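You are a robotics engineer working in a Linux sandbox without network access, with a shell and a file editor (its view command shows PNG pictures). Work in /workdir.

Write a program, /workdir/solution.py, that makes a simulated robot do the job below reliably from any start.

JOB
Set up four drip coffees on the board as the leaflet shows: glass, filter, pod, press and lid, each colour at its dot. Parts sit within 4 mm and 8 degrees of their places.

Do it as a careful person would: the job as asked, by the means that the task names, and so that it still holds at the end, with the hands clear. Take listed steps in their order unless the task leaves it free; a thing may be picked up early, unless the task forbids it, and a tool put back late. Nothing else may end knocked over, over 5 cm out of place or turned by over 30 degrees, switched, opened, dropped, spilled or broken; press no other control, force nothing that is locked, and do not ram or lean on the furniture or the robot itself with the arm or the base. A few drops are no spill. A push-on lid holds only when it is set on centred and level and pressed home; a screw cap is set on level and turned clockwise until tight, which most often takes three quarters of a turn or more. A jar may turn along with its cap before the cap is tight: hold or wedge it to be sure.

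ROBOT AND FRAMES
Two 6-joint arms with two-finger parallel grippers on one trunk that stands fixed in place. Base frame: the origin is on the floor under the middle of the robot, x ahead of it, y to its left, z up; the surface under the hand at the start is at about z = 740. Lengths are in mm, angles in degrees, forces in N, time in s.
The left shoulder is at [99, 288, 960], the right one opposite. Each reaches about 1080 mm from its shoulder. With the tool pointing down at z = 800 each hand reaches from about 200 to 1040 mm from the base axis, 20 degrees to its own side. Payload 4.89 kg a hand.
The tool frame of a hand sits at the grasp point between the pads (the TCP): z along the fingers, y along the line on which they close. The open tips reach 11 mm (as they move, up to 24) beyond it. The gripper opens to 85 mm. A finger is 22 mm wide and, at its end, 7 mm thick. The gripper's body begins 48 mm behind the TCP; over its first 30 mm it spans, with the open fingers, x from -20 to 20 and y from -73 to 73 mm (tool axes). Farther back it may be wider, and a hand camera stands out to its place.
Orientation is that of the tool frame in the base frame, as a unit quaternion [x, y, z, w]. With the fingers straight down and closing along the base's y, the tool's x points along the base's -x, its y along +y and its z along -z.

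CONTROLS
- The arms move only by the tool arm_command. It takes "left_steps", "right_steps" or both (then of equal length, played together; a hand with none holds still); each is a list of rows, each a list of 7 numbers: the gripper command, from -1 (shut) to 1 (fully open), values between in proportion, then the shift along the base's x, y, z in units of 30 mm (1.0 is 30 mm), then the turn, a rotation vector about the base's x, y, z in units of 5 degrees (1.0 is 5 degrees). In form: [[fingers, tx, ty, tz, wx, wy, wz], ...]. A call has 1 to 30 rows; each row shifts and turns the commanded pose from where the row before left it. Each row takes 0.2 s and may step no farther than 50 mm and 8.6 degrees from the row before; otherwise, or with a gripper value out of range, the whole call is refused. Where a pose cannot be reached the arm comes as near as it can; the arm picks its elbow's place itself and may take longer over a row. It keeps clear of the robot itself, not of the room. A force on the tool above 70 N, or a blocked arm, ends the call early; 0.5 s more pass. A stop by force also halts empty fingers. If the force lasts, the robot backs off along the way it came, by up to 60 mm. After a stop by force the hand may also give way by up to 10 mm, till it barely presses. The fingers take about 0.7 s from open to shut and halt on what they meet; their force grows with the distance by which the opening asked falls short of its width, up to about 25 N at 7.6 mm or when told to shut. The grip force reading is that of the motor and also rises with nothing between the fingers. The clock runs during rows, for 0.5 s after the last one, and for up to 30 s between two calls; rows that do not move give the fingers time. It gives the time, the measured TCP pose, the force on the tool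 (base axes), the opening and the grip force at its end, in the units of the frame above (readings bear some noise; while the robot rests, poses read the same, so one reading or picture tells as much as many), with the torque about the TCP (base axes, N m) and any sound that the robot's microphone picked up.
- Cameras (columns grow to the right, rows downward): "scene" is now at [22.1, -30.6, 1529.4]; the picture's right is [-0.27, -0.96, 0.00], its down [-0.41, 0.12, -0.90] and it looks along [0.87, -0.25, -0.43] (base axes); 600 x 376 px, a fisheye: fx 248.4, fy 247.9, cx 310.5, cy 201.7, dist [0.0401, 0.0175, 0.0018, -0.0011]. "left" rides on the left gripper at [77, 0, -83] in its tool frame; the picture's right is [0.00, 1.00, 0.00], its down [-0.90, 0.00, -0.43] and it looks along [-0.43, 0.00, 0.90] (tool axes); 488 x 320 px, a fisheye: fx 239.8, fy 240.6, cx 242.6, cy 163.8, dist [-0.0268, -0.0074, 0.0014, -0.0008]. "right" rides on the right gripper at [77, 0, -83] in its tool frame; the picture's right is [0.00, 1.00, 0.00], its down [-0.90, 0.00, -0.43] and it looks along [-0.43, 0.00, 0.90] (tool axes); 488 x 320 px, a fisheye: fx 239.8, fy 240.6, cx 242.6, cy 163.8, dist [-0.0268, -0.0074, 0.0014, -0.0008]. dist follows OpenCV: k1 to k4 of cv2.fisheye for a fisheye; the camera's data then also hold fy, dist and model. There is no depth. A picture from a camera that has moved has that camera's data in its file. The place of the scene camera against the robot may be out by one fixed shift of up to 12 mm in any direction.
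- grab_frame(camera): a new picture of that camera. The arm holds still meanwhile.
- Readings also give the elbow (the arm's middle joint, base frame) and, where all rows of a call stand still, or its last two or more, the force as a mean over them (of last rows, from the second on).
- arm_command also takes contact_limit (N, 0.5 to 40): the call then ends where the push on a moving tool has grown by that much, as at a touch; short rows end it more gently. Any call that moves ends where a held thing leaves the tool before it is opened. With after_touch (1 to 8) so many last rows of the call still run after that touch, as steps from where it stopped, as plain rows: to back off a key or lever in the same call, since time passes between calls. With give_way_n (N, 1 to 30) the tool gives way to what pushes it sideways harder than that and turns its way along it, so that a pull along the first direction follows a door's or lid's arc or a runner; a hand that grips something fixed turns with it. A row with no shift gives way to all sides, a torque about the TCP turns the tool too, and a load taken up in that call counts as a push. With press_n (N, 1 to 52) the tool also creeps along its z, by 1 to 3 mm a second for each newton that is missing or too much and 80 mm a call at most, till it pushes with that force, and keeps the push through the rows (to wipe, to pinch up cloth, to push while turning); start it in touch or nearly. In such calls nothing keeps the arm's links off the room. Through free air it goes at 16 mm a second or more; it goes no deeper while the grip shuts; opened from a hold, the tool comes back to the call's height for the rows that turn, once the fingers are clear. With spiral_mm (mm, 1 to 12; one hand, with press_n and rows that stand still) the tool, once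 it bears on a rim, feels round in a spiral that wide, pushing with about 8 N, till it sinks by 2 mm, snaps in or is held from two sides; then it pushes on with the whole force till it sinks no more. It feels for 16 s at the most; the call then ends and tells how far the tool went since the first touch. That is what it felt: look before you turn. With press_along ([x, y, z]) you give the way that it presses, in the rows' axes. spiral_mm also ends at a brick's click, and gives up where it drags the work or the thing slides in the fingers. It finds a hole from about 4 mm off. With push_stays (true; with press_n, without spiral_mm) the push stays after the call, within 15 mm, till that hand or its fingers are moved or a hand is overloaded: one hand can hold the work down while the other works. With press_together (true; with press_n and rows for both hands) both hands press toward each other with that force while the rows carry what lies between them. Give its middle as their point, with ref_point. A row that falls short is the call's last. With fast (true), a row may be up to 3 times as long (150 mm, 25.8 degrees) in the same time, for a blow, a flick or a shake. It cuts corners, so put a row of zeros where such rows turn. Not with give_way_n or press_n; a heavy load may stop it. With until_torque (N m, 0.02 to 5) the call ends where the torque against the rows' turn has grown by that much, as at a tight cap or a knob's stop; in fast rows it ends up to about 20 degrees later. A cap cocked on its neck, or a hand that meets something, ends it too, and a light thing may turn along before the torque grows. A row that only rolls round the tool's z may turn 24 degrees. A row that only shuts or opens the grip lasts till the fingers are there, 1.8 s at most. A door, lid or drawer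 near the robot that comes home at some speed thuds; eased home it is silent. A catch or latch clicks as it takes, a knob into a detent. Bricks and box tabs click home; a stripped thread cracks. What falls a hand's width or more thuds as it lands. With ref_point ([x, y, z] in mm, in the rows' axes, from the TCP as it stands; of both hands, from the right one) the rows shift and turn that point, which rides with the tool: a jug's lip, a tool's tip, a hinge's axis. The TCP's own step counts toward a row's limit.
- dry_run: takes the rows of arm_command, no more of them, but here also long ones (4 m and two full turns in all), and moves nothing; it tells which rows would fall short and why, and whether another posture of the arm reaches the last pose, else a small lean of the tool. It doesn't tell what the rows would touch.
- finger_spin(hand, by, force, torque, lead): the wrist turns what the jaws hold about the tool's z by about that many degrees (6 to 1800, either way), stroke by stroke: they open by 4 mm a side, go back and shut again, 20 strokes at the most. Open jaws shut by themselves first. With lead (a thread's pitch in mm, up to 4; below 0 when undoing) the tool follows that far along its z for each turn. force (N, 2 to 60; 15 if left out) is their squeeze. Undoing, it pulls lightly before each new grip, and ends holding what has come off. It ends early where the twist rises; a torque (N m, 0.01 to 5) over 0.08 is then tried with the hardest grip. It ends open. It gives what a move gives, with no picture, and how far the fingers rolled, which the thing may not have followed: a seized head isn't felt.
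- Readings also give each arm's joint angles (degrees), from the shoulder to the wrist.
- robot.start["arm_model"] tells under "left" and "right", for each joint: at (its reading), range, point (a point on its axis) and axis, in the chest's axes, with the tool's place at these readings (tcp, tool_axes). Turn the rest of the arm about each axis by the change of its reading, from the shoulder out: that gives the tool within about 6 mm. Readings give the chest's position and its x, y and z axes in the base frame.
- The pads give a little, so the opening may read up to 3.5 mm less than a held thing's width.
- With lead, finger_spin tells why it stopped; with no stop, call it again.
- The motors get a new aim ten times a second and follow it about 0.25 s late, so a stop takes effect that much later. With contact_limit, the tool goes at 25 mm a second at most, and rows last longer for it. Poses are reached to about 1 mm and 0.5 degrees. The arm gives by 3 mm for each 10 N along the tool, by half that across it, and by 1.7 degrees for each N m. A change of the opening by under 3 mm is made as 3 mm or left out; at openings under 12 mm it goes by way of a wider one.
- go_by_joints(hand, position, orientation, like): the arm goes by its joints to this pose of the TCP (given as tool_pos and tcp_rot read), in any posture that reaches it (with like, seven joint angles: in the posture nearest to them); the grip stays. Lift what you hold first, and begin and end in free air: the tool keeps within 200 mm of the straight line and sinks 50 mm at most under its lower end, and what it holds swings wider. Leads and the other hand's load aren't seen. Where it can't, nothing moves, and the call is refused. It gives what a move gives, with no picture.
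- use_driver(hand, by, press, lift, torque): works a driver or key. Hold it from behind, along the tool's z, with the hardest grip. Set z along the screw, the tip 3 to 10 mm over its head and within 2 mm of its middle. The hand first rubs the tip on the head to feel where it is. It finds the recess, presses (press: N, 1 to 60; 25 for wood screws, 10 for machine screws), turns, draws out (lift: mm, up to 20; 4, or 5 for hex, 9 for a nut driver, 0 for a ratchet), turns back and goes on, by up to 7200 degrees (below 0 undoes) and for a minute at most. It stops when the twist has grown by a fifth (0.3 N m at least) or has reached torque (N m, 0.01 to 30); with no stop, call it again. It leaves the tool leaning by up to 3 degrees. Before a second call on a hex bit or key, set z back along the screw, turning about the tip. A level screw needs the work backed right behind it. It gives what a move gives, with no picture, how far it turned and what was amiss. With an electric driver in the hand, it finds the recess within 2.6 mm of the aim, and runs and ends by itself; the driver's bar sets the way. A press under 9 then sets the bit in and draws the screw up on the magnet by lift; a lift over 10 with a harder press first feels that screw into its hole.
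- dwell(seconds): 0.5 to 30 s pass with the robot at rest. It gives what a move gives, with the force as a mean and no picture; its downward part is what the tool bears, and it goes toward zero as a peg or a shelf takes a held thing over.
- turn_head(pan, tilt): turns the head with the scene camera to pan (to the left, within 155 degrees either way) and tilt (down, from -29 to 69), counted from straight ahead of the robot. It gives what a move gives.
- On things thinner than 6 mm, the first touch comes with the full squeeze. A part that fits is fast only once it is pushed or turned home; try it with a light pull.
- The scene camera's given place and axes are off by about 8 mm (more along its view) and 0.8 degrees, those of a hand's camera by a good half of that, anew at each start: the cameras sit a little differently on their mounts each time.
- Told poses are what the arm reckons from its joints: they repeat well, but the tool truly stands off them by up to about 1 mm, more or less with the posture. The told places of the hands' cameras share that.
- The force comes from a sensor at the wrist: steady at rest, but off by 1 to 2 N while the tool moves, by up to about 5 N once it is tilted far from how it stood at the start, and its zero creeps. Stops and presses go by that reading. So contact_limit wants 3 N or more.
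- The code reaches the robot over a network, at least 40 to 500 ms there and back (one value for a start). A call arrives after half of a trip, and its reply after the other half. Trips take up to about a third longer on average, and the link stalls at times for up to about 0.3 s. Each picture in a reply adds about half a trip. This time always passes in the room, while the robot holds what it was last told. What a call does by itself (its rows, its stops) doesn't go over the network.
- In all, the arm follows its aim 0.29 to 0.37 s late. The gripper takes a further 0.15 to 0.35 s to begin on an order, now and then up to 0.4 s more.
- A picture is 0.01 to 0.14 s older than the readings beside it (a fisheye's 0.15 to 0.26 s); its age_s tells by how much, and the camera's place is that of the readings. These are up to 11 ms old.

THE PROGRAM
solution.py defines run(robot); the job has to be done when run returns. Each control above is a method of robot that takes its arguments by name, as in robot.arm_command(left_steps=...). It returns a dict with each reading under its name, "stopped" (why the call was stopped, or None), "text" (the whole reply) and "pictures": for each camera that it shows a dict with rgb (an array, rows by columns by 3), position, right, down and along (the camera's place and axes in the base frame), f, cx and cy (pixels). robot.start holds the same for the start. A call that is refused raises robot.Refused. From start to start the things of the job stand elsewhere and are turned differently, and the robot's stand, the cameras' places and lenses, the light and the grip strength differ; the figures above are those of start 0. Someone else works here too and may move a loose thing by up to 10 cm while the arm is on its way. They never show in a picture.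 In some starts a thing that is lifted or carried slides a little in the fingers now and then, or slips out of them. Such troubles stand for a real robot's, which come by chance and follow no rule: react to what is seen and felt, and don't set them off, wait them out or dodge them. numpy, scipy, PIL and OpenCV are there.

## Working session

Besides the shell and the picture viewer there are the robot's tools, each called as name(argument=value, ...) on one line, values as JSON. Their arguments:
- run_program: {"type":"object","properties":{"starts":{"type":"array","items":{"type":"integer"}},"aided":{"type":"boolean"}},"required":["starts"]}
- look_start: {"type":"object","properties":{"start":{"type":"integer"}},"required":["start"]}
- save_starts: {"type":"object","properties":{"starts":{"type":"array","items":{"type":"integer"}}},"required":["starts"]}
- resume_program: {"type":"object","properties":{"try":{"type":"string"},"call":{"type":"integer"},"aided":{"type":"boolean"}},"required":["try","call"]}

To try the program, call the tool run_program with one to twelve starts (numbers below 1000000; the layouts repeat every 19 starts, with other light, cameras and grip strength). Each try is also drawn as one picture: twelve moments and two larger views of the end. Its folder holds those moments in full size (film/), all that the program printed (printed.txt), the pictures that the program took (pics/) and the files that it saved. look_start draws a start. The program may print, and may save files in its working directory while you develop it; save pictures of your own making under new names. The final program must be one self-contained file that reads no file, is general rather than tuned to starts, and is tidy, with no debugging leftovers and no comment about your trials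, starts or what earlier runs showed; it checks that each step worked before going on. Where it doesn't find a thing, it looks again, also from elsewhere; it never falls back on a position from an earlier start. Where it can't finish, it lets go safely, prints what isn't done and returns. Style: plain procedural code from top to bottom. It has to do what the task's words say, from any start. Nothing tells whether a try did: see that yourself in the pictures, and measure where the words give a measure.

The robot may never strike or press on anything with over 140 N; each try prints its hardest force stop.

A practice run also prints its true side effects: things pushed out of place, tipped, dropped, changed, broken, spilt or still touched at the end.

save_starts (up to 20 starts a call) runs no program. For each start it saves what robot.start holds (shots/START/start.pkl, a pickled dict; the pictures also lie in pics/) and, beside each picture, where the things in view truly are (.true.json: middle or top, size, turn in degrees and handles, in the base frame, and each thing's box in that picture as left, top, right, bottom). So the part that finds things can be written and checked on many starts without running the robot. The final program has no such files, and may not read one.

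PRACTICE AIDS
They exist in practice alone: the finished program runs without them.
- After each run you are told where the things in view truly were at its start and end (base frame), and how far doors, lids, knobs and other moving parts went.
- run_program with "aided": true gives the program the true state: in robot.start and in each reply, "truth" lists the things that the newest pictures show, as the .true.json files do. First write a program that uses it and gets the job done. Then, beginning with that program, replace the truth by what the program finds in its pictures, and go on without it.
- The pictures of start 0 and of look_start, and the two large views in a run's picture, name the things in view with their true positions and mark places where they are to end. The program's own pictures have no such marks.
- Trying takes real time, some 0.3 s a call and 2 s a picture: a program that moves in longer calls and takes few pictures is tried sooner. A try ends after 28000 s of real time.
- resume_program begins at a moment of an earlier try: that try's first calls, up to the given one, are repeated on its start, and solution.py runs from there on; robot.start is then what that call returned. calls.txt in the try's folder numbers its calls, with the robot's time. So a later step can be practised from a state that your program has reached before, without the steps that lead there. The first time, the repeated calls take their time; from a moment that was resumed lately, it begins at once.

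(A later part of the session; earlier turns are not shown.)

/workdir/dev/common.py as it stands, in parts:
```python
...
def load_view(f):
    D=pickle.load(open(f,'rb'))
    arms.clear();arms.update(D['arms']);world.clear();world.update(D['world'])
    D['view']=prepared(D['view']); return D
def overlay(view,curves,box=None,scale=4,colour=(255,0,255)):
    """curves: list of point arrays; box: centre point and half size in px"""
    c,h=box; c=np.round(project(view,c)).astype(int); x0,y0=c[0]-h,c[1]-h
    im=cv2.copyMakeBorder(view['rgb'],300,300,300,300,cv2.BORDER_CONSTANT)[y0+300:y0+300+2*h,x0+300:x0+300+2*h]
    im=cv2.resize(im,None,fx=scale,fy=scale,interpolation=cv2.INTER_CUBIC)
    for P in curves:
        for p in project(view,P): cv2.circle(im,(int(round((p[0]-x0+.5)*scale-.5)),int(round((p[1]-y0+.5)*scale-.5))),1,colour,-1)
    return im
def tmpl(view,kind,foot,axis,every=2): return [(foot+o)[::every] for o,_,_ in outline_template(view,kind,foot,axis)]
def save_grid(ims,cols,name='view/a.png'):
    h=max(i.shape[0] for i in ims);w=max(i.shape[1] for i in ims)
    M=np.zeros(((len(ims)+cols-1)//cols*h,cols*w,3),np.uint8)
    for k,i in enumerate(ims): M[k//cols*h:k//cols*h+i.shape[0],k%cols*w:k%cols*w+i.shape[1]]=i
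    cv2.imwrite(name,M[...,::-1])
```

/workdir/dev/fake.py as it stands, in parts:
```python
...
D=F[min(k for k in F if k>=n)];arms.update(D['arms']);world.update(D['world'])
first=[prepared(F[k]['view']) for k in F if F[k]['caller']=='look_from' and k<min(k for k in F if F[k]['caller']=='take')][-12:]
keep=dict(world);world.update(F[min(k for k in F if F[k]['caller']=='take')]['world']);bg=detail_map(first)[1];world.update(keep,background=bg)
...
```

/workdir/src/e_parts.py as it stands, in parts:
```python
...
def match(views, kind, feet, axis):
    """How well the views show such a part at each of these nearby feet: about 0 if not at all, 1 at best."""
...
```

run_program(starts=[123,124,125,126,127,128], aided=true)

```text
start 123: the program ran to its end; ended at 4431 s after 1910 calls; force stops 0; side effects: none; picture: runs/011_start123/film.png
truly, at the start (base frame, mm): coffee glass middle [903.0, 148.0, 783.0], turned 36.0 degrees; drip filter middle [744.0, -356.0, 771.0], turned 91.0 degrees; coffee pod middle [638.0, 426.0, 749.0], turned 22.0 degrees; filter press middle [613.0, 14.0, 756.0], turned 134.0 degrees; filter lid middle [727.0, -456.0, 754.0], turned -124.0 degrees; coffee glass middle [913.0, -300.0, 783.0], turned -33.0 degrees; drip filter middle [765.0, 285.0, 771.0], turned -53.0 degrees; coffee pod middle [639.0, 301.0, 749.0], turned 1.0 degrees; filter press middle [639.0, -153.0, 756.0], turned -92.0 degrees; filter lid middle [627.0, -362.0, 754.0], turned -89.0 degrees; coffee glass middle [912.0, 362.0, 783.0], turned -48.0 degrees; drip filter middle [601.0, -562.0, 771.0], turned -71.0 degrees; coffee pod middle [607.0, 232.0, 749.0], turned -170.0 degrees; filter press middle [560.0, -150.0, 756.0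], turned 17.0 degrees; filter lid middle [889.0, 22.0, 754.0], turned 144.0 degrees; coffee glass middle [845.0, -397.0, 783.0], turned -16.0 degrees
truly, at the end (base frame, mm): coffee glass middle [753.0, -1.0, 801.0], turned 22.0 degrees; drip filter middle [754.0, 97.0, 867.0], turned 60.0 degrees; filter press middle [613.0, 14.0, 756.0], turned 134.0 degrees; filter lid middle [727.0, -456.0, 754.0], turned -124.0 degrees; coffee glass middle [753.0, -99.0, 801.0], turned -2.0 degrees; drip filter middle [754.0, -2.0, 867.0], turned 171.0 degrees; filter press middle [639.0, -153.0, 756.0], turned -92.0 degrees; filter lid middle [627.0, -362.0, 754.0], turned -89.0 degrees; coffee glass middle [753.0, 97.0, 801.0], turned -86.0 degrees; drip filter middle [754.0, -99.0, 867.0], turned -11.0 degrees; filter press middle [560.0, -150.0, 756.0], turned 17.0 degrees; filter lid middle [854.0, 36.0, 754.0], turned 142.0 degrees; coffee glass middle [753.0, -198.0, 801.0], turned 80.0 degrees; drip filter middle [753.0, -198.0, 867.0], turned 57.0 degrees; filter press middle [592.0, -230.0, 756.0], turned 22.0 degrees
Not done: pod, press, lid

start 124: the program ran to its end; ended at 3763 s after 1906 calls; force stops 0; side effects: none; picture: runs/011_start124/film.png
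truly, at the start (base frame, mm): coffee glass middle [883.0, 281.0, 783.0], turned 170.0 degrees; drip filter middle [726.0, -243.0, 771.0], turned -180.0 degrees; coffee pod middle [644.0, 460.0, 749.0], turned 53.0 degrees; filter press middle [617.0, 107.0, 756.0], turned -166.0 degrees; filter lid middle [615.0, -358.0, 754.0], turned -83.0 degrees; coffee glass middle [863.0, -178.0, 783.0], turned 55.0 degrees; drip filter middle [783.0, 368.0, 771.0], turned 173.0 degrees; coffee pod middle [557.0, 398.0, 749.0], turned -166.0 degrees; filter press middle [587.0, 31.0, 756.0], turned -102.0 degrees; filter lid middle [614.0, -263.0, 754.0], turned -103.0 degrees; coffee glass middle [969.0, 448.0, 783.0], turned 165.0 degrees; drip filter middle [773.0, -357.0, 771.0], turned -59.0 degrees; coffee pod middle [618.0, 318.0, 749.0], turned 173.0 degrees; filter press middle [623.0, -61.0, 756.0], turned 18.0 degrees; filter lid middle [892.0, 123.0, 754.0], turned -92.0 degrees; coffee glass middle [900.0, -289.0, 783.0], turned 142.0 degrees
truly, at the end (base frame, mm): coffee glass middle [753.0, 99.0, 801.0], turned 108.0 degrees; drip filter middle [754.0, 197.0, 867.0], turned 150.0 degrees; filter press middle [617.0, 107.0, 756.0], turned -166.0 degrees; filter lid middle [615.0, -358.0, 754.0], turned -83.0 degrees; coffee glass middle [753.0, 1.0, 801.0], turned 85.0 degrees; drip filter middle [752.0, 98.0, 867.0], turned 136.0 degrees; filter press middle [587.0, 31.0, 756.0], turned -102.0 degrees; filter lid middle [614.0, -263.0, 754.0], turned -103.0 degrees; coffee glass middle [753.0, 197.0, 801.0], turned 150.0 degrees; drip filter middle [754.0, 1.0, 867.0], turned -21.0 degrees; filter press middle [623.0, -61.0, 756.0], turned 18.0 degrees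; filter lid middle [892.0, 123.0, 754.0], turned -92.0 degrees; coffee glass middle [753.0, -97.0, 801.0], turned 157.0 degrees; drip filter middle [752.0, -98.0, 867.0], turned -131.0 degrees; filter press middle [622.0, -155.0, 756.0], turned -37.0 degrees
Not done: pod, press, lid

start 125: the program ran to its end; ended at 1650 s after 884 calls; force stops 0; side effects: none; picture: runs/011_start125/film.png
truly, at the start (base frame, mm): coffee glass middle [769.0, 114.0, 783.0], turned 22.0 degrees; drip filter middle [571.0, -391.0, 771.0], turned -83.0 degrees; coffee pod middle [617.0, 431.0, 749.0], turned -55.0 degrees; filter press middle [475.0, -29.0, 756.0], turned 84.0 degrees; filter lid middle [537.0, -512.0, 754.0], turned -4.0 degrees; coffee glass middle [841.0, -287.0, 783.0], turned 86.0 degrees; drip filter middle [606.0, 175.0, 771.0], turned -91.0 degrees; coffee pod middle [572.0, 318.0, 749.0], turned -30.0 degrees; filter press middle [467.0, -140.0, 756.0], turned -93.0 degrees; filter lid middle [476.0, -380.0, 754.0], turned 174.0 degrees; coffee glass middle [745.0, 406.0, 783.0], turned 44.0 degrees; drip filter middle [690.0, -393.0, 771.0], turned -87.0 degrees; coffee pod middle [488.0, 242.0, 749.0], turned 167.0 degrees; filter press middle [486.0, -216.0, 756.0], turned -142.0 degrees; filter lid middle [785.0, -20.0, 754.0], turned 86.0 degrees; coffee glass middle [861.0, -465.0, 783.0], turned 124.0 degrees
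truly, at the end (base frame, mm): coffee glass middle [652.0, -52.0, 801.0], turned -1.0 degrees; drip filter middle [653.0, 46.0, 867.0], turned -4.0 degrees; filter press middle [653.0, 47.0, 880.0], turned 35.0 degrees; filter lid middle [654.0, 46.0, 906.0], turned 56.0 degrees; coffee glass middle [653.0, -149.0, 801.0], turned 130.0 degrees; drip filter middle [653.0, -51.0, 867.0], turned -115.0 degrees; filter press middle [654.0, -51.0, 880.0], turned -102.0 degrees; filter lid middle [653.0, -51.0, 906.0], turned -149.0 degrees; coffee glass middle [652.0, 46.0, 801.0], turned 14.0 degrees; drip filter middle [654.0, -148.0, 867.0], turned -17.0 degrees; coffee pod middle [654.0, -149.0, 854.0], turned 157.0 degrees; filter press middle [655.0, -148.0, 880.0], turned -134.0 degrees; filter lid middle [653.0, -149.0, 906.0], turned 56.0 degrees; coffee glass middle [653.0, -247.0, 801.0], turned 139.0 degrees; drip filter middle [654.0, -248.0, 867.0], turned 79.0 degrees; filter press middle [655.0, -248.0, 880.0], turned -90.0 degrees

start 126: the program ran to its end; ended at 1157 s after 657 calls; force stops 0; side effects: none; picture: runs/011_start126/film.png
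truly, at the start (base frame, mm): coffee glass middle [833.0, 244.0, 783.0], turned 162.0 degrees; drip filter middle [687.0, -274.0, 771.0], turned -81.0 degrees; coffee pod middle [516.0, 409.0, 749.0], turned -1.0 degrees; filter press middle [505.0, 49.0, 756.0], turned -67.0 degrees; filter lid middle [546.0, -529.0, 754.0], turned 6.0 degrees; coffee glass middle [811.0, -262.0, 783.0], turned -66.0 degrees; drip filter middle [702.0, 307.0, 771.0], turned -89.0 degrees; coffee pod middle [584.0, 317.0, 749.0], turned 147.0 degrees; filter press middle [520.0, -40.0, 756.0], turned -27.0 degrees; filter lid middle [566.0, -277.0, 754.0], turned 41.0 degrees; coffee glass middle [875.0, 336.0, 783.0], turned -173.0 degrees; drip filter middle [624.0, -383.0, 771.0], turned -96.0 degrees; coffee pod middle [500.0, 273.0, 749.0], turned -97.0 degrees; filter press middle [469.0, -127.0, 756.0], turned -83.0 degrees; filter lid middle [784.0, 43.0, 754.0], turned -32.0 degrees; coffee glass middle [746.0, -486.0, 783.0], turned 143.0 degrees
truly, at the end (base frame, mm): coffee glass middle [652.0, 50.0, 801.0], turned 124.0 degrees; drip filter middle [653.0, 148.0, 867.0], turned -43.0 degrees; filter lid middle [653.0, 149.0, 906.0], turned 72.0 degrees; coffee glass middle [653.0, -147.0, 801.0], turned -51.0 degrees; drip filter middle [653.0, 50.0, 867.0], turned -113.0 degrees; filter lid middle [653.0, 51.0, 906.0], turned 71.0 degrees; coffee glass middle [653.0, 147.0, 801.0], turned 165.0 degrees; drip filter middle [652.0, -49.0, 867.0], turned 113.0 degrees; filter lid middle [652.0, -48.0, 906.0], turned -25.0 degrees; coffee glass middle [653.0, -50.0, 801.0], turned -176.0 degrees; drip filter middle [653.0, -147.0, 867.0], turned -14.0 degrees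; filter lid middle [654.0, -147.0, 906.0], turned -13.0 degrees

start 127: the program ran to its end; ended at 3367 s after 1442 calls; force stops 0; side effects: phin filter1 on the floor; picture: runs/011_start127/film.png
truly, at the start (base frame, mm): coffee glass middle [776.0, 351.0, 783.0], turned -12.0 degrees; drip filter middle [614.0, -252.0, 771.0], turned -62.0 degrees; coffee pod middle [475.0, 439.0, 749.0], turned -105.0 degrees; filter press middle [507.0, 88.0, 756.0], turned -84.0 degrees; filter lid middle [515.0, -367.0, 754.0], turned -169.0 degrees; coffee glass middle [831.0, -232.0, 783.0], turned -155.0 degrees; drip filter middle [653.0, 353.0, 771.0], turned -100.0 degrees; coffee pod middle [555.0, 369.0, 749.0], turned -96.0 degrees; filter press middle [516.0, 16.0, 756.0], turned -86.0 degrees; filter lid middle [492.0, -274.0, 754.0], turned -64.0 degrees; coffee glass middle [866.0, 415.0, 783.0], turned 115.0 degrees; drip filter middle [691.0, -394.0, 771.0], turned -140.0 degrees; coffee pod middle [486.0, 270.0, 749.0], turned -128.0 degrees; filter press middle [479.0, -86.0, 756.0], turned -88.0 degrees; filter lid middle [791.0, 109.0, 754.0], turned -2.0 degrees; coffee glass middle [828.0, -331.0, 783.0], turned -25.0 degrees
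truly, at the end (base frame, mm): coffee glass middle [653.0, 197.0, 801.0], turned -140.0 degrees; drip filter middle [242.0, -206.0, 31.0], turned -31.0 degrees; coffee pod middle [475.0, 439.0, 749.0], turned -105.0 degrees; filter press middle [507.0, 88.0, 756.0], turned -84.0 degrees; filter lid middle [515.0, -367.0, 754.0], turned -169.0 degrees; coffee glass middle [653.0, 1.0, 801.0], turned -155.0 degrees; drip filter middle [654.0, 98.0, 867.0], turned 170.0 degrees; coffee pod middle [555.0, 369.0, 749.0], turned -96.0 degrees; filter press middle [516.0, 16.0, 756.0], turned -86.0 degrees; filter lid middle [492.0, -274.0, 754.0], turned -64.0 degrees; coffee glass middle [653.0, 99.0, 801.0], turned 92.0 degrees; drip filter middle [654.0, 0.0, 867.0], turned -103.0 degrees; coffee pod middle [486.0, 270.0, 749.0], turned -128.0 degrees; filter press middle [476.0, -79.0, 756.0], turned -90.0 degrees; filter lid middle [791.0, 109.0, 754.0], turned -2.0 degrees; coffee glass middle [652.0, -97.0, 801.0], turned -64.0 degrees
Not done: filter, pod, press, lid

start 128: the program ran to its end; ended at 1138 s after 661 calls; force stops 0; side effects: none; picture: runs/011_start128/film.png
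truly, at the start (base frame, mm): coffee glass middle [778.0, 105.0, 783.0], turned -20.0 degrees; drip filter middle [609.0, -411.0, 771.0], turned -97.0 degrees; coffee pod middle [542.0, 324.0, 749.0], turned -80.0 degrees; filter press middle [503.0, -55.0, 756.0], turned 21.0 degrees; filter lid middle [547.0, -507.0, 754.0], turned -172.0 degrees; coffee glass middle [760.0, -393.0, 783.0], turned -101.0 degrees; drip filter middle [661.0, 180.0, 771.0], turned -107.0 degrees; coffee pod middle [565.0, 213.0, 749.0], turned 78.0 degrees; filter press middle [495.0, -128.0, 756.0], turned -90.0 degrees; filter lid middle [491.0, -409.0, 754.0], turned -76.0 degrees; coffee glass middle [910.0, 251.0, 783.0], turned -154.0 degrees; drip filter middle [698.0, -607.0, 771.0], turned -132.0 degrees; coffee pod middle [519.0, 112.0, 749.0], turned -98.0 degrees; filter press middle [520.0, -203.0, 756.0], turned 119.0 degrees; filter lid middle [770.0, -76.0, 754.0], turned -127.0 degrees; coffee glass middle [853.0, -555.0, 783.0], turned -35.0 degrees
truly, at the end (base frame, mm): coffee glass middle [652.0, -51.0, 801.0], turned -39.0 degrees; drip filter middle [653.0, 47.0, 867.0], turned -53.0 degrees; filter press middle [654.0, 47.0, 880.0], turned 65.0 degrees; filter lid middle [654.0, 47.0, 906.0], turned -119.0 degrees; coffee glass middle [653.0, -247.0, 801.0], turned -94.0 degrees; drip filter middle [653.0, -51.0, 867.0], turned -130.0 degrees; filter press middle [654.0, -51.0, 880.0], turned -83.0 degrees; filter lid middle [654.0, -51.0, 906.0], turned -38.0 degrees; coffee glass middle [652.0, 47.0, 801.0], turned -177.0 degrees; drip filter middle [654.0, -147.0, 867.0], turned -77.0 degrees; filter press middle [655.0, -146.0, 880.0], turned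 127.0 degrees; filter lid middle [655.0, -147.0, 906.0], turned -60.0 degrees; coffee glass middle [653.0, -148.0, 801.0], turned 6.0 degrees; drip filter middle [654.0, -247.0, 867.0], turned 140.0 degrees; filter press middle [655.0, -246.0, 880.0], turned 34.0 degrees; filter lid middle [653.0, -247.0, 906.0], turned -85.0 degrees
```

```bash
cd /workdir && cat > dev/summ.py <<'E'
import sys,re,glob,math
def tilt(s):
    m=re.search(r'axis:\[[^,]*,[^,]*,([^\]]*)\]',s); return int(round(math.degrees(math.acos(max(-1,min(1,float(m[1])))))))
def xy(s): return ','.join('%d'%float(v) for v in re.search(r'foot:\[([^\]]*)\]',s)[1].split(',')[:2])
for d in sys.argv[1:]:
    L=open(d+'/log.txt').read(); ls=L.strip().split('\n')
    ev=[];cur='';last='';tr=''
    for i,l in enumerate(ls):
        t=l.strip()
        m=re.match(r'> (take|put|set_down) \( (\w)\w+ \{kind:(\w+)',t)
        if m: cur=m[1]+' '+m[3]
        m=re.search(r'#(\d+) t',l)
        if m: last=m[1]
        if t.startswith('look view') and 'closely' in t: tr=t
        if 'left the tool' in l: ev.append('\n  SLIP %s #%s'%(cur,last))
        elif t.startswith('DROP'): ev.append('\n  DROP %s #%s'%(t.split()[1],last)); cur=''
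        elif 'STOP' in l and 'as much as was asked' not in l: ev.append('STOP %s #%s %s'%(cur,last,l.split('STOP')[1][:60]))
        elif re.match(r'(take|put)\s+-> None',t) and cur: ev.append('fail %s #%s'%(cur,last))
        elif re.match(r'> (survey|inspect)',t): ev.append(t.split()[1][:4])
        elif t.startswith('> turn_over'): ev.append('T(%s %s>%s c%d)'%(re.search(r'kind:(\w+)',t)[1],*[re.search(k+r':yl\([^,]*,([^.]*)',t)[1] for k in('take','put')],float(re.search(r'cost:([\d.]+)',t)[1])))
        elif t.startswith('best_turn') and t.endswith('None'): ev.append('noturn')
        elif t.startswith('examine'):
            p=ls[i-1]; ev.append('ex#%s:'%last+('%s %d@%s s%s'%(re.search(r'kind:(\w+)',p)[1],tilt(p),xy(p),re.search(r'score:([\d.]+)',p)[1]) if 'kind:' in p else 'none')+('' if 'True' in t else '!'))
    print(d[5:],ls[-1][:60],'lowers',L.count('lower ('),'|',', '.join(ev)[:int(__import__('os').environ.get('W',1300))])
E
python3 dev/summ.py runs/011_*
```

```text
011_start123 END clock 4431 cpu 1205 stacks [2, 3, 3, 3] lowers 20 | 
  DROP glass #99, surv, ex#127:glass 88@919,-465 s0.79, T(glass -36>-36 c83), ex#152:none!, surv, ex#180:glass 88@933,-315 s0.66, T(glass -42>42 c14), ex#204:none!, surv, ex#231:glass 88@896,-198 s0.66, T(glass -34>48 c45), ex#254:none!, surv, ex#281:glass 88@884,-175 s0.62, T(glass -36>-36 c83), fail take glass #285, surv, T(glass -36>-36 c83), ex#328:none!, surv, ex#356:glass 88@971,-127 s0.72, T(glass 40>-42 c43), ex#379:none!, surv, ex#406:lid 0@887,-137 s0.95, ex#413:none!, ex#440:glass 88@970,-84 s0.75, T(glass -36>48 c27), ex#463:none!, surv, ex#491:lid 0@853,37 s0.93, ex#499:none!, ex#502:glass 88@1014,-88 s0.62, noturn, surv, ex#530:glass 88@933,45 s0.59, T(glass 42>-42 c34), ex#555:none!, surv, ex#582:glass 88@928,57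 s0.74, T(glass 42>-42 c24), ex#606:glass 0@901,271 s0.72, 
  DROP filter #653, surv, ex#681:filter 0@780,-397 s0.93, fail take filter #724, surv, ex#750:filter 0@754,345 s0.96, 
  DROP filter #761, surv, ex#789:filter 0@562,596 s0.94, 
  DROP pod #819, surv, ex#847:pod 0@651,218 s0.95, 
  DROP pod #879, surv, insp, ex#915:pod 0@645,136 s0.95, ex#919:pod 90@1060,-247 s0.47, insp, noturn, surv, insp, insp, insp, ex#1031:pod 90@1067,-191 s0.41!, surv, insp, insp, insp, ex#1097:none!, ex#1120:none!, surv, insp, insp, insp, ex#1167:none!, surv, insp, insp, surv
011_start124 END clock 3763 cpu 1520 stacks [2, 3, 2, 2] lowers 15 | 
  DROP glass #62, surv, ex#86:glass 88@980,328 s0.75, T(glass 30>30 c61), ex#146:glass 88@900,329 s0.70, T(glass -42>42 c11), ex#169:glass 0@878,289 s0.73, 
  DROP filter #197, surv, ex#225:filter 0@680,-205 s0.94, 
  DROP filter #237, surv, ex#265:filter 0@788,456 s0.90, 
  DROP pod #376, surv, insp, ex#413:pod 0@655,183 s0.93, insp, 
  DROP pod #472, surv, insp, ex#508:pod 0@636,413 s0.95, 
  DROP pod #540, surv, insp, ex#576:pod 0@585,306 s0.97, ex#580:none!, surv, insp, insp, insp, surv, insp, ex#733:none!, surv, insp, ex#784:none!, surv, insp, ex#835:none!, surv, insp, surv, insp, surv, insp, surv, insp, surv, insp, surv, insp, surv, insp, surv, insp, ex#1227:none!, surv, insp, surv, insp, surv, insp, ex#1379:none!, surv, insp, surv, insp, ex#1483:none!, ex#1487:none!, ex#1495:none!, surv, insp, ex#1551:none!, surv, insp, surv, insp, ex#1655:none!, ex#1659:none!, surv, insp, ex#1714:none!, surv, insp, ex#1770:none!, ex#1777:none!, ex#1780:none!, ex#1807:none!, surv, insp, surv, insp
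011_start125 END clock 1650 cpu 382 stacks [5, 5, 5, 5] lowers 21 | 
  DROP glass #80, surv, ex#108:glass 0@868,-286 s0.66, 
  DROP filter #155, surv, ex#183:filter 0@601,160 s0.89, ex#211:filter 103@610,255 s0.44!, 
  DROP filter #223, surv, ex#251:filter 103@627,-343 s0.74, ex#260:filter 103@610,255 s0.49!, ex#269:filter 0@707,-401 s0.75, ex#297:filter 103@611,254 s0.47!, fail take filter #323, surv, ex#349:filter 0@601,160 s0.91, ex#358:filter 103@629,-346 s0.74, ex#386:filter 103@617,257 s0.46!, T(filter -48>48 c14), ex#431:none!, surv, ex#459:filter 0@591,199 s0.92, ex#467:filter 0@632,316 s0.68, 
  DROP pod #516, surv, ex#544:pod 0@513,269 s0.96, 
  DROP press #633, surv, insp, insp, insp, ex#680:press 0@475,-139 s0.60, 
  DROP press #709, surv, insp, insp, insp, ex#755:press 0@495,-40 s0.58
011_start126 END clock 1157 cpu 145 stacks [5, 5, 5, 5] lowers 23 | 
  DROP glass #45, surv, ex#73:glass 88@840,-527 s0.83, T(glass 6>6 c55), ex#150:glass 88@794,-167 s0.84, T(glass -42>42 c11), ex#173:glass 0@799,167 s0.79, 
  DROP filter #237, surv, ex#265:filter 103@589,-502 s0.80, T(filter 48>-48 c15), ex#312:filter 0@661,-410 s0.94, 
  DROP pod #399, surv, insp, insp, ex#443:pod 0@534,306 s0.97, 
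  DROP lid #583, surv, insp, ex#617:lid 0@778,-74 s0.95
011_start127 END clock 3367 cpu 2222 stacks [2, 2, 2, 1] lowers 10 | 
  DROP glass #80, surv, ex#108:glass 88@904,-377 s0.48, fail take glass #112, surv, ex#139:glass 0@769,285 s0.72, 
  DROP glass #150, surv, ex#178:filter 0@622,364 s0.95, ex#186:glass 88@733,383 s0.76, T(glass 30>30 c59), ex#212:glass 88@777,192 s0.67, T(glass -42>42 c11), ex#233:glass 0@858,409 s0.77, T(glass -42>42 c11), ex#270:glass 0@797,289 s0.76, 
  DROP filter #316, surv, ex#344:press 0@475,-79 s0.46, surv, surv, surv, surv, surv, surv, surv, surv, surv, surv, surv, surv, surv, surv, surv, surv, surv, surv, surv, surv, surv, surv, surv, surv, surv, surv
011_start128 END clock 1138 cpu 162 stacks [5, 5, 5, 5] lowers 22 | 
  DROP glass #63, surv, ex#91:glass 88@947,-522 s0.84, T(glass 24>24 c56), ex#151:glass 88@718,-411 s0.82, T(glass -42>42 c10), ex#172:glass 0@758,-389 s0.81, 
  DROP filter #218, surv, ex#246:filter 0@736,-629 s0.96, 
  SLIP put filter #256, fail put filter #257, surv, ex#284:filter 0@751,-593 s0.94, 
  DROP pod #370, surv, ex#398:pod 0@521,356 s0.94, 
  DROP press #469, surv, insp, insp, ex#514:press 0@538,-25 s0.71
```

```bash
cd /workdir && cat > dev/lg.sh <<'E'
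#!/bin/bash
# dev/lg.sh dir from to : log lines between two call numbers
awk -v a=$2 -v b=$3 '{if (match($0,/#[0-9]+ t/)) n=substr($0,RSTART+1,RLENGTH-3)+0; if (n>=a && n<=b) print}' runs/*$1/log.txt | grep -v "look_from" | sed -E 's/ score:[0-9.]+ colour:[a-z]+//; s/STOP stopped in row ([0-9]+) \([a-z ]*\): the force on the tool changed.*/TOUCH/; s/([0-9]\.[0-9])00/\1/g' | cut -c1-${W:-190}
E
chmod +x dev/lg.sh; dev/lg.sh 011_start123 126 153; dev/lg.sh 011_start123 192 204
```

```text
     #126 t288 r n12 at[945.6,-506.7,861.4] o84.8 F[0.2,0.2,0.3] 
     #127 t290 r n4 at[945.5,-506.6,845.3] o84.8 F[0.5,0.1,0.8] G 
   look view128 look_closely glass[950, -494, 769]tilt88
   identify ((view124 view128) (glass) [952.1,-494.2] 18.00) -> {kind:glass foot:[919.7,-465.3,767.5] axis:[0.739,-0.673,0.028]}
  examine  -> True
 find_lacking  -> None
survey  -> None
next_carry (glass (0)) -> None
best_turn ({kind:glass foot:[919.7,-465.3,767.5] axis:[0.739,-0.673,0.028]}) -> {cost:83.58 hand:right part:{kind:glass foot:[919.7,-465.3,767.5] axis:[0.739,-0.673,0.028] score:0.79 colour:
> turn_over ( {cost:83.58 hand:right part:{kind:glass foot:[919.7,-465.3,767.5] axis:[0.739,-0.673,0.028]} take:yl(138,-36.0) offset:[19.1,-17.4,6.6] width:57.00 spare:20.00 put:yl(-105,-36.
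 > take ( right {kind:glass foot:[919.7,-465.3,767.5] axis:[0.739,-0.673,0.028]} yl(138,-36.0) [19.1,-17.4,6.6] 57.00 77.00)
    #129 t294 r n1 at[945.6,-506.5,861.2] o76.8 F[0.3,0.3,0.2] 
    #130 t299 r n18 at[938.4,-483.5,861.5] o76.8 F[1.1,0.2,-0.6] 
    #131 t300 r n3 at[938.2,-483.3,848.4] o76.8 F[1.2,0.2,0.0] G 
  look view132 take glass[950, -494, 769]tilt88
  sight (view132 {kind:glass foot:[919.7,-465.3,767.5] axis:[0.739,-0.673,0.028]} 7.00) -> [919.7,-466.2,767.5]
    #133 t302 r n1 at[938.4,-484.3,843.1] o76.8 F[1.0,0.1,-0.2] 
    #134 t306 r n15 at[938.5,-484.1,772.5] o76.8 F[1.2,0.4,-0.1] G 
  look view135 take glass[950, -494, 769]tilt88
  sight (view135 {kind:glass foot:[919.7,-466.2,767.5] axis:[0.739,-0.673,0.028]} 6.00) -> [919.8,-466.1,767.5]
     #136 t310 r n1 at[938.5,-484.1,772.6] o57.6 F[1.3,0.2,0.0] 
  holding ( right) -> True
 take  -> {kind:glass foot:[-24.0,-0.0,-11.2] axis:[0.823,0.0,0.567]}
 > set_down ( right {kind:glass foot:[-24.0,-0.0,-11.2] axis:[0.823,0.0,0.567]} yl(-105,-36.0) [900.0,150.0] 71.00)
     #137 t311 r n4 at[938.4,-484.5,878.7] o57.6 F[0.9,0.1,-2.4] 
     #138 t314 r n30 at[927.4,-341.1,879.0] o57.6 F[0.7,-0.6,-2.2] 
     #139 t315 r n1 at[926.6,-339.7,878.7] o57.6 F[0.4,-0.8,-2.0] 
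  lower ( right {kind:glass foot:[-24.0,-0.0,-11.2] axis:[0.823,0.0,0.567]} yl(-105,-36.0) [889.0,108.8] 787.65 759.65) -> False
     #140 t317 r n1 at[926.6,-339.8,878.6] o57.6 F[0.5,-0.8,-2.2] 
  holding ( right) -> True
    #141 t322 r n22 at[926.3,-340.7,773.2] o57.6 F[0.4,-0.4,-1.6] G 
    #142 t324 r n1 at[926.7,-340.6,773.8] o70.7 F[-0.1,-0.7,-0.4] 
    #143 t326 r n4 at[918.3,-341.4,843.6] o70.7 F[-0.1,-0.4,-0.7] 
    #144 t328 r n1 at[918.4,-341.1,843.4] o85.1 F[0.0,-0.3,-1.2] 
 set_down  -> {kind:glass foot:[889.0,108.8,767.7] axis:[0.259,0.966,0.025]}
 > examine ( {kind:glass foot:[889.0,108.8,767.7] axis:[0.259,0.966,0.025]})
    #145 t329 r n1 at[916.4,-340.8,862.4] o85.1 F[0.1,-0.8,-0.7] 
    #146 t333 r n15 at[379.0,-520.9,1039.2] o85.1 F[0.6,-0.1,0.0] 
    #147 t338 l n15 at[905.5,149.0,860.8] o85.1 F[-0.5,0.9,-1.4] 
    #148 t341 l n3 at[906.0,147.9,847.7] o85.1 F[-0.8,0.8,-1.1] G 
  look view149 look_closely 
    #150 t343 l n1 at[906.4,148.0,861.0] o85.1 F[-0.5,0.3,-1.0] 
    #151 t348 l n23 at[875.8,163.8,860.9] o85.1 F[-0.8,-0.4,-0.1] 
    #152 t350 l n4 at[876.2,163.8,842.6] o85.1 F[-0.3,-0.1,0.1] G 
  look view153 look_closely 
  identify ((view149 view153) (glass) [900.0,150.0] 18.00) -> None
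 examine  -> False
turn_over  -> False
> survey ()
     #192 t438 r n1 at[913.4,-240.7,911.8] o58.9 F[0.0,-0.9,-0.7] 
  lower ( right {kind:glass foot:[41.0,0.0,43.3] axis:[-0.723,0.0,-0.691]} yl(60,42.0) [898.4,147.2] 762.05 734.05) -> False
     #193 t440 r n1 at[914.2,-239.5,912.3] o58.9 F[-0.2,-0.5,-0.7] 
  holding ( right) -> True
    #194 t447 r n30 at[916.2,-238.9,787.5] o58.9 F[-0.1,-0.6,-1.0] G TOUCH
    #195 t448 r n1 at[916.2,-239.0,787.8] o72.8 F[-0.2,-0.4,0.6] 
    #196 t450 r n4 at[911.4,-239.6,857.6] o72.8 F[0.0,-0.5,0.0] 
    #197 t452 r n1 at[911.4,-239.5,857.5] o84.8 F[0.1,-0.5,0.1] 
 set_down  -> {kind:glass foot:[898.4,147.2,742.0] axis:[0.037,0.064,0.997]}
 > examine ( {kind:glass foot:[898.4,147.2,742.0] axis:[0.037,0.064,0.997]})
    #198 t454 r n1 at[910.5,-239.5,863.5] o84.8 F[-0.1,-0.3,0.1] 
    #199 t458 r n14 at[379.4,-520.6,1040.0] o84.8 F[0.7,-0.2,-0.4] 
    #200 t463 l n15 at[905.6,149.1,863.0] o85.1 F[-0.4,0.2,-1.3] 
  look view201 look_closely 
    #202 t464 l n1 at[905.7,149.6,868.5] o85.1 F[-0.1,0.3,-1.1] 
    #203 t470 l n23 at[875.6,165.4,868.5] o85.1 F[-0.6,-0.1,-0.3] 
    #204 t472 l n3 at[876.0,165.5,858.6] o85.1 F[-0.2,0.2,0.0] G 
  look view205 look_closely 
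  identify ((view201 view205) (glass) [900.0,150.0] 18.00) -> None
 examine  -> False
turn_over  -> False
> survey ()
```

```bash
cd /workdir && grep -A1 -h "fit_seat" runs/011_start12[34568]/log.txt | grep fit_seat | sed -E 's/.*\(\((view[0-9]+).*kind:([a-z]+).*foot:\[([^]]*)\].*-> (.*)/\1 \2 \3 \4/' | awk '{k=$2 $3; if (c[k]++<2) print}' | cut -c1-120; grep -n "inspect\|survey" runs/011_start124/log.txt | sed -n 10,24p
```

```text
view904 pod 753.9,-98.9,845.0 ([753.7,-99.6,845.0] [0.000,0.000,1.000] 0.71)
view904 filter 753.7,-98.8,836.1 ([753.9,-98.6,836.1] [0.000,0.000,1.000] 0.88)
view981 pod 754.3,-98.5,845.0 ([754.8,-98.6,861.8] [0.007,0.006,1.000] 0.93)
view1009 pod 754.3,-98.5,845.0 ([754.6,-98.9,861.9] [0.011,0.011,1.000] 0.93)
view1018 pod 753.9,-1.4,845.0 ([753.5,-2.6,845.0] [0.000,0.000,1.000] 0.66)
view1026 pod 753.4,98.2,845.0 ([752.9,96.0,845.0] [0.000,0.000,1.000] 0.68)
view1084 pod 753.9,-1.4,845.0 ([753.4,-2.7,845.0] [0.000,0.000,1.000] 0.65)
view1092 pod 753.4,98.2,845.0 ([752.9,96.1,845.0] [0.000,0.000,1.000] 0.69)
view401 pod 753.3,2.1,845.0 ([753.4,1.9,845.0] [0.000,0.000,1.000] 0.76)
view401 filter 752.5,1.7,836.1 ([753.1,1.5,836.1] [0.000,0.000,1.000] 0.88)
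view457 pod 753.2,1.9,845.0 ([754.3,2.3,861.8] [-0.011,0.010,1.000] 0.94)
view497 pod 753.2,1.9,845.0 ([754.4,2.4,861.3] [-0.017,0.002,1.000] 0.94)
view670 pod 752.4,98.2,845.0 ([752.5,98.4,845.0] [0.000,0.000,1.000] 0.76)
view670 filter 751.7,99.7,836.1 ([751.8,99.2,836.1] [0.000,0.000,1.000] 0.85)
view678 pod 753.8,196.3,845.0 ([753.6,198.3,845.0] [0.000,0.000,1.000] 0.75)
view678 filter 752.2,198.4,836.1 ([753.4,197.6,836.1] [0.000,0.000,1.000] 0.84)
view658 pod 653.6,-247.6,845.0 ([652.7,-247.6,845.0] [0.000,0.000,1.000] 0.70)
view664 pod 651.7,-53.9,845.0 ([652.9,-53.1,845.0] [0.000,0.000,1.000] 0.64)
view670 pod 652.3,44.9,845.0 ([652.6,46.6,845.0] [0.000,0.000,1.000] 0.71)
view734 pod 653.6,-247.6,845.0 ([652.5,-247.7,845.0] [0.000,0.000,1.000] 0.71)
view740 press 653.6,-53.2,863.1 ([654.0,-52.3,863.1] [0.000,0.000,1.000] 0.84)
view746 pod 652.3,44.9,845.0 ([652.5,46.4,845.0] [0.000,0.000,1.000] 0.73)
view424 pod 653.1,-49.0,845.0 ([653.0,-49.0,845.0] [0.000,0.000,1.000] 0.75)
view432 pod 653.4,51.0,845.0 ([652.4,50.5,845.0] [0.000,0.000,1.000] 0.72)
view608 press 653.4,-47.2,863.1 ([654.7,-47.8,863.1] [0.000,0.000,1.000] 0.80)
view494 pod 652.8,-52.2,845.0 ([652.7,-52.8,845.0] [0.000,0.000,1.000] 0.70)
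view502 pod 652.9,46.8,845.0 ([652.0,45.2,845.0] [0.000,0.000,1.000] 0.76)
678:survey  -> None
712:> inspect ( 1)
721:inspect  -> None
744:> survey ()
764: > inspect ( 1)
774: inspect  -> None
825:survey  -> None
848:> survey ()
868: > inspect ( 1)
878: inspect  -> None
942:survey  -> None
1009:> survey ()
1029: > inspect ( 1)
1039: inspect  -> None
1040: > inspect ( 2)
```

```bash
cd /workdir && W=230 dev/lg.sh 011_start125 170 212 | grep -v "#[0-9]* t"; W=200 dev/lg.sh 011_start125 410 432 | grep -v "sight\|look view.*take"
```

```text
 changed_places (views160..176) -> ([600.0,180.0] [1148.0,-262.0] [1148.0,350.0] [858.0,-288.0])
 > find_lacking ( views160..176 ([600.0,180.0] [1148.0,-262.0] [1148.0,350.0] [858.0,-288.0]))
  identify ((view172 view175 view163) (filter) [600.0,180.0] 36.00) -> {kind:filter foot:[600.4,160.1,740.0] axis:[0.0,0.0,1.0]}
  > examine ( {kind:filter foot:[600.4,160.1,740.0] axis:[0.0,0.0,1.0]})
   look view180 look_closely filter[601, 161, 771]
   look view184 look_closely filter[601, 161, 771]
   identify ((view180 view184) (filter) [600.4,160.1] 18.00) -> {kind:filter foot:[601.0,160.5,740.0] axis:[0.0,0.0,1.0]}
  examine  -> True
  identify ((view170 view173 view164) (filter) [1148.0,-262.0] 36.00) -> None
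  identify ((view166 view163 view172) (filter) [1148.0,350.0] 36.00) -> None
  identify ((view170 view167 view173) (filter) [858.0,-288.0] 36.00) -> None
 find_lacking  -> None
 changed_places (views160..176) -> ([600.0,252.0] [1148.0,-262.0] [1148.0,350.0] [858.0,-288.0])
 > find_lacking ( views188..204 ([600.0,252.0] [1148.0,-262.0] [1148.0,350.0] [858.0,-288.0]))
  identify ((view200 view203 view191) (filter) [600.0,252.0] 36.00) -> {kind:filter foot:[610.7,257.9,781.4] axis:[-0.018,-0.974,-0.225]}
  > examine ( {kind:filter foot:[610.7,257.9,781.4] axis:[-0.018,-0.974,-0.225]})
   look view208 look_closely filter[601, 161, 771]
   look view212 look_closely 
   identify ((view208 view212) (filter) [610.1,227.4] 18.00) -> {kind:filter foot:[610.4,255.0,781.4] axis:[0.023,-0.974,-0.225]}
  examine  -> False
  identify ((view198 view201 view197) (filter) [1148.0,-262.0] 36.00) -> None
  identify ((view197 view200 view198) (filter) [1148.0,350.0] 36.00) -> None
  identify ((view198 view201 view195) (filter) [858.0,-288.0] 36.00) -> None
 find_lacking  -> None
survey  -> None
next_carry (filter (0 1 2 3)) -> {cost:1.83 hand:right part:{kind:filter colour:red foot:[571.0,-391.0,740.0] axis:[0.0,0.0,1.0] score:0.88} slot:3 take:yl(-15,0.0) put:yl(30,0.0)}
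> take ( right {kind:filter colour:red foot:[571.0,-391.0,740.0] axis:[0.0,0.0,1.0] score:0.88} yl(-15,0.0) [-0.0,0.0,50.4] 55.80 78.00)
    #411 t806 r n1 at[667.6,-371.3,847.8] o76.6 F[-0.1,-0.1,-0.2] 
    #412 t810 r n15 at[666.9,-371.1,777.7] o76.6 F[-0.3,-0.4,-0.1] G 
     #414 t812 r n1 at[667.0,-371.2,777.9] o56.1 F[-0.3,-0.2,-0.1] 
  holding ( right) -> True
 take  -> {kind:filter foot:[32.5,-0.0,30.7] axis:[-0.820,0.0,-0.572]}
 > set_down ( right {kind:filter foot:[32.5,-0.0,30.7] axis:[-0.820,0.0,-0.572]} yl(30,48.0) [660.0,210.0] 69.80)
     #415 t815 r n7 at[666.9,-371.1,980.5] o56.1 F[-0.1,0.1,-1.5] 
     #416 t820 r n21 at[656.1,208.3,980.6] o55.4 F[0.6,-0.4,2.1] 
     #417 t826 r n30 at[656.6,208.5,833.2] o55.4 F[0.8,-0.2,2.8] G 
     #418 t828 r n5 at[656.7,207.8,808.9] o55.4 F[0.8,0.1,2.5] G 
     #419 t829 r n1 at[655.6,208.1,806.4] o55.4 F[0.8,0.0,2.8] 
     #420 t832 r n15 at[655.7,208.0,789.3] o55.4 F[1.7,0.4,4.0] G TOUCH
  lower ( right {kind:filter foot:[32.5,-0.0,30.7] axis:[-0.820,0.0,-0.572]} yl(30,48.0) [656.6,208.1] 763.21 735.21) -> True
    #421 t834 r n1 at[655.7,208.0,789.4] o70.3 F[1.6,-0.1,3.2] 
    #422 t835 r n4 at[655.6,207.8,858.7] o70.3 F[0.7,-0.4,2.6] 
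    #423 t837 r n1 at[655.7,207.8,858.8] o85.1 F[0.6,-0.6,2.3] 
 set_down  -> {kind:filter foot:[656.6,208.1,743.2] axis:[0.107,0.062,0.992]}
 > examine ( {kind:filter foot:[656.6,208.1,743.2] axis:[0.107,0.062,0.992]})
    #424 t838 r n2 at[655.2,207.7,914.6] o85.1 F[1.0,-0.7,2.9] 
    #425 t842 r n18 at[379.9,-519.0,1039.5] o85.1 F[0.3,0.6,0.2] 
    #426 t846 l n11 at[687.5,212.2,860.0] o85.1 F[0.9,0.5,0.1] 
    #427 t848 l n3 at[687.5,212.6,847.8] o85.1 F[0.5,0.2,0.0] G 
  look view428 look_closely 
    #429 t850 l n1 at[687.7,211.4,859.5] o85.1 F[0.9,-0.3,0.4] 
    #430 t852 l n10 at[667.8,184.7,859.1] o85.1 F[0.5,0.6,0.4] 
    #431 t854 l n3 at[667.9,184.6,847.6] o85.1 F[0.3,0.0,0.6] G 
  look view432 look_closely 
  identify ((view428 view432) (filter) [660.0,210.0] 18.00) -> None
 examine  -> False
turn_over  -> False
> survey ()
```

```bash
cd /workdir && cat > dev/ex.py <<'E'
"""overlay of the fit after close looks: dev/ex.py dir:call ... (call = number shown by summ.py)"""
exec(open('/workdir/dev/common.py').read())
import re
ims=[]
for a in sys.argv[1:]:
    d,n=a.split(':'); d=glob.glob('runs/*'+d)[-1]
    l=[l for l in open(d+'/log.txt') if re.search(r'identify \(\((view\d+ )?view%d\)'%(int(n)+1),l)][0]
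    ids=re.findall(r'view(\d+)',l); m=re.search(r'kind:(\w+) foot:\[([^\]]*)\] axis:\[([^\]]*)\]',l)
    for i in ids:
        D=load_view(d+'/v%04d.pkl'%int(i));v=D['view']
        if m:
            k,f,ax=m[1],np.array(eval(m[2])),np.array(eval(m[3]));ax/=np.linalg.norm(ax)
            ims.append(overlay(v,tmpl(v,k,f,ax,1),(D['loc']['point'],int(os.environ.get('R',95))),2))
        else: ims.append(overlay(v,[],(D['loc']['point'],int(os.environ.get('R',95))),2))
save_grid(ims,4)
E
python3 dev/ex.py 011_start125:211 011_start125:251 011_start125:269 011_start127:108 011_start127:233 011_start127:344
```

```text
(no output)
```

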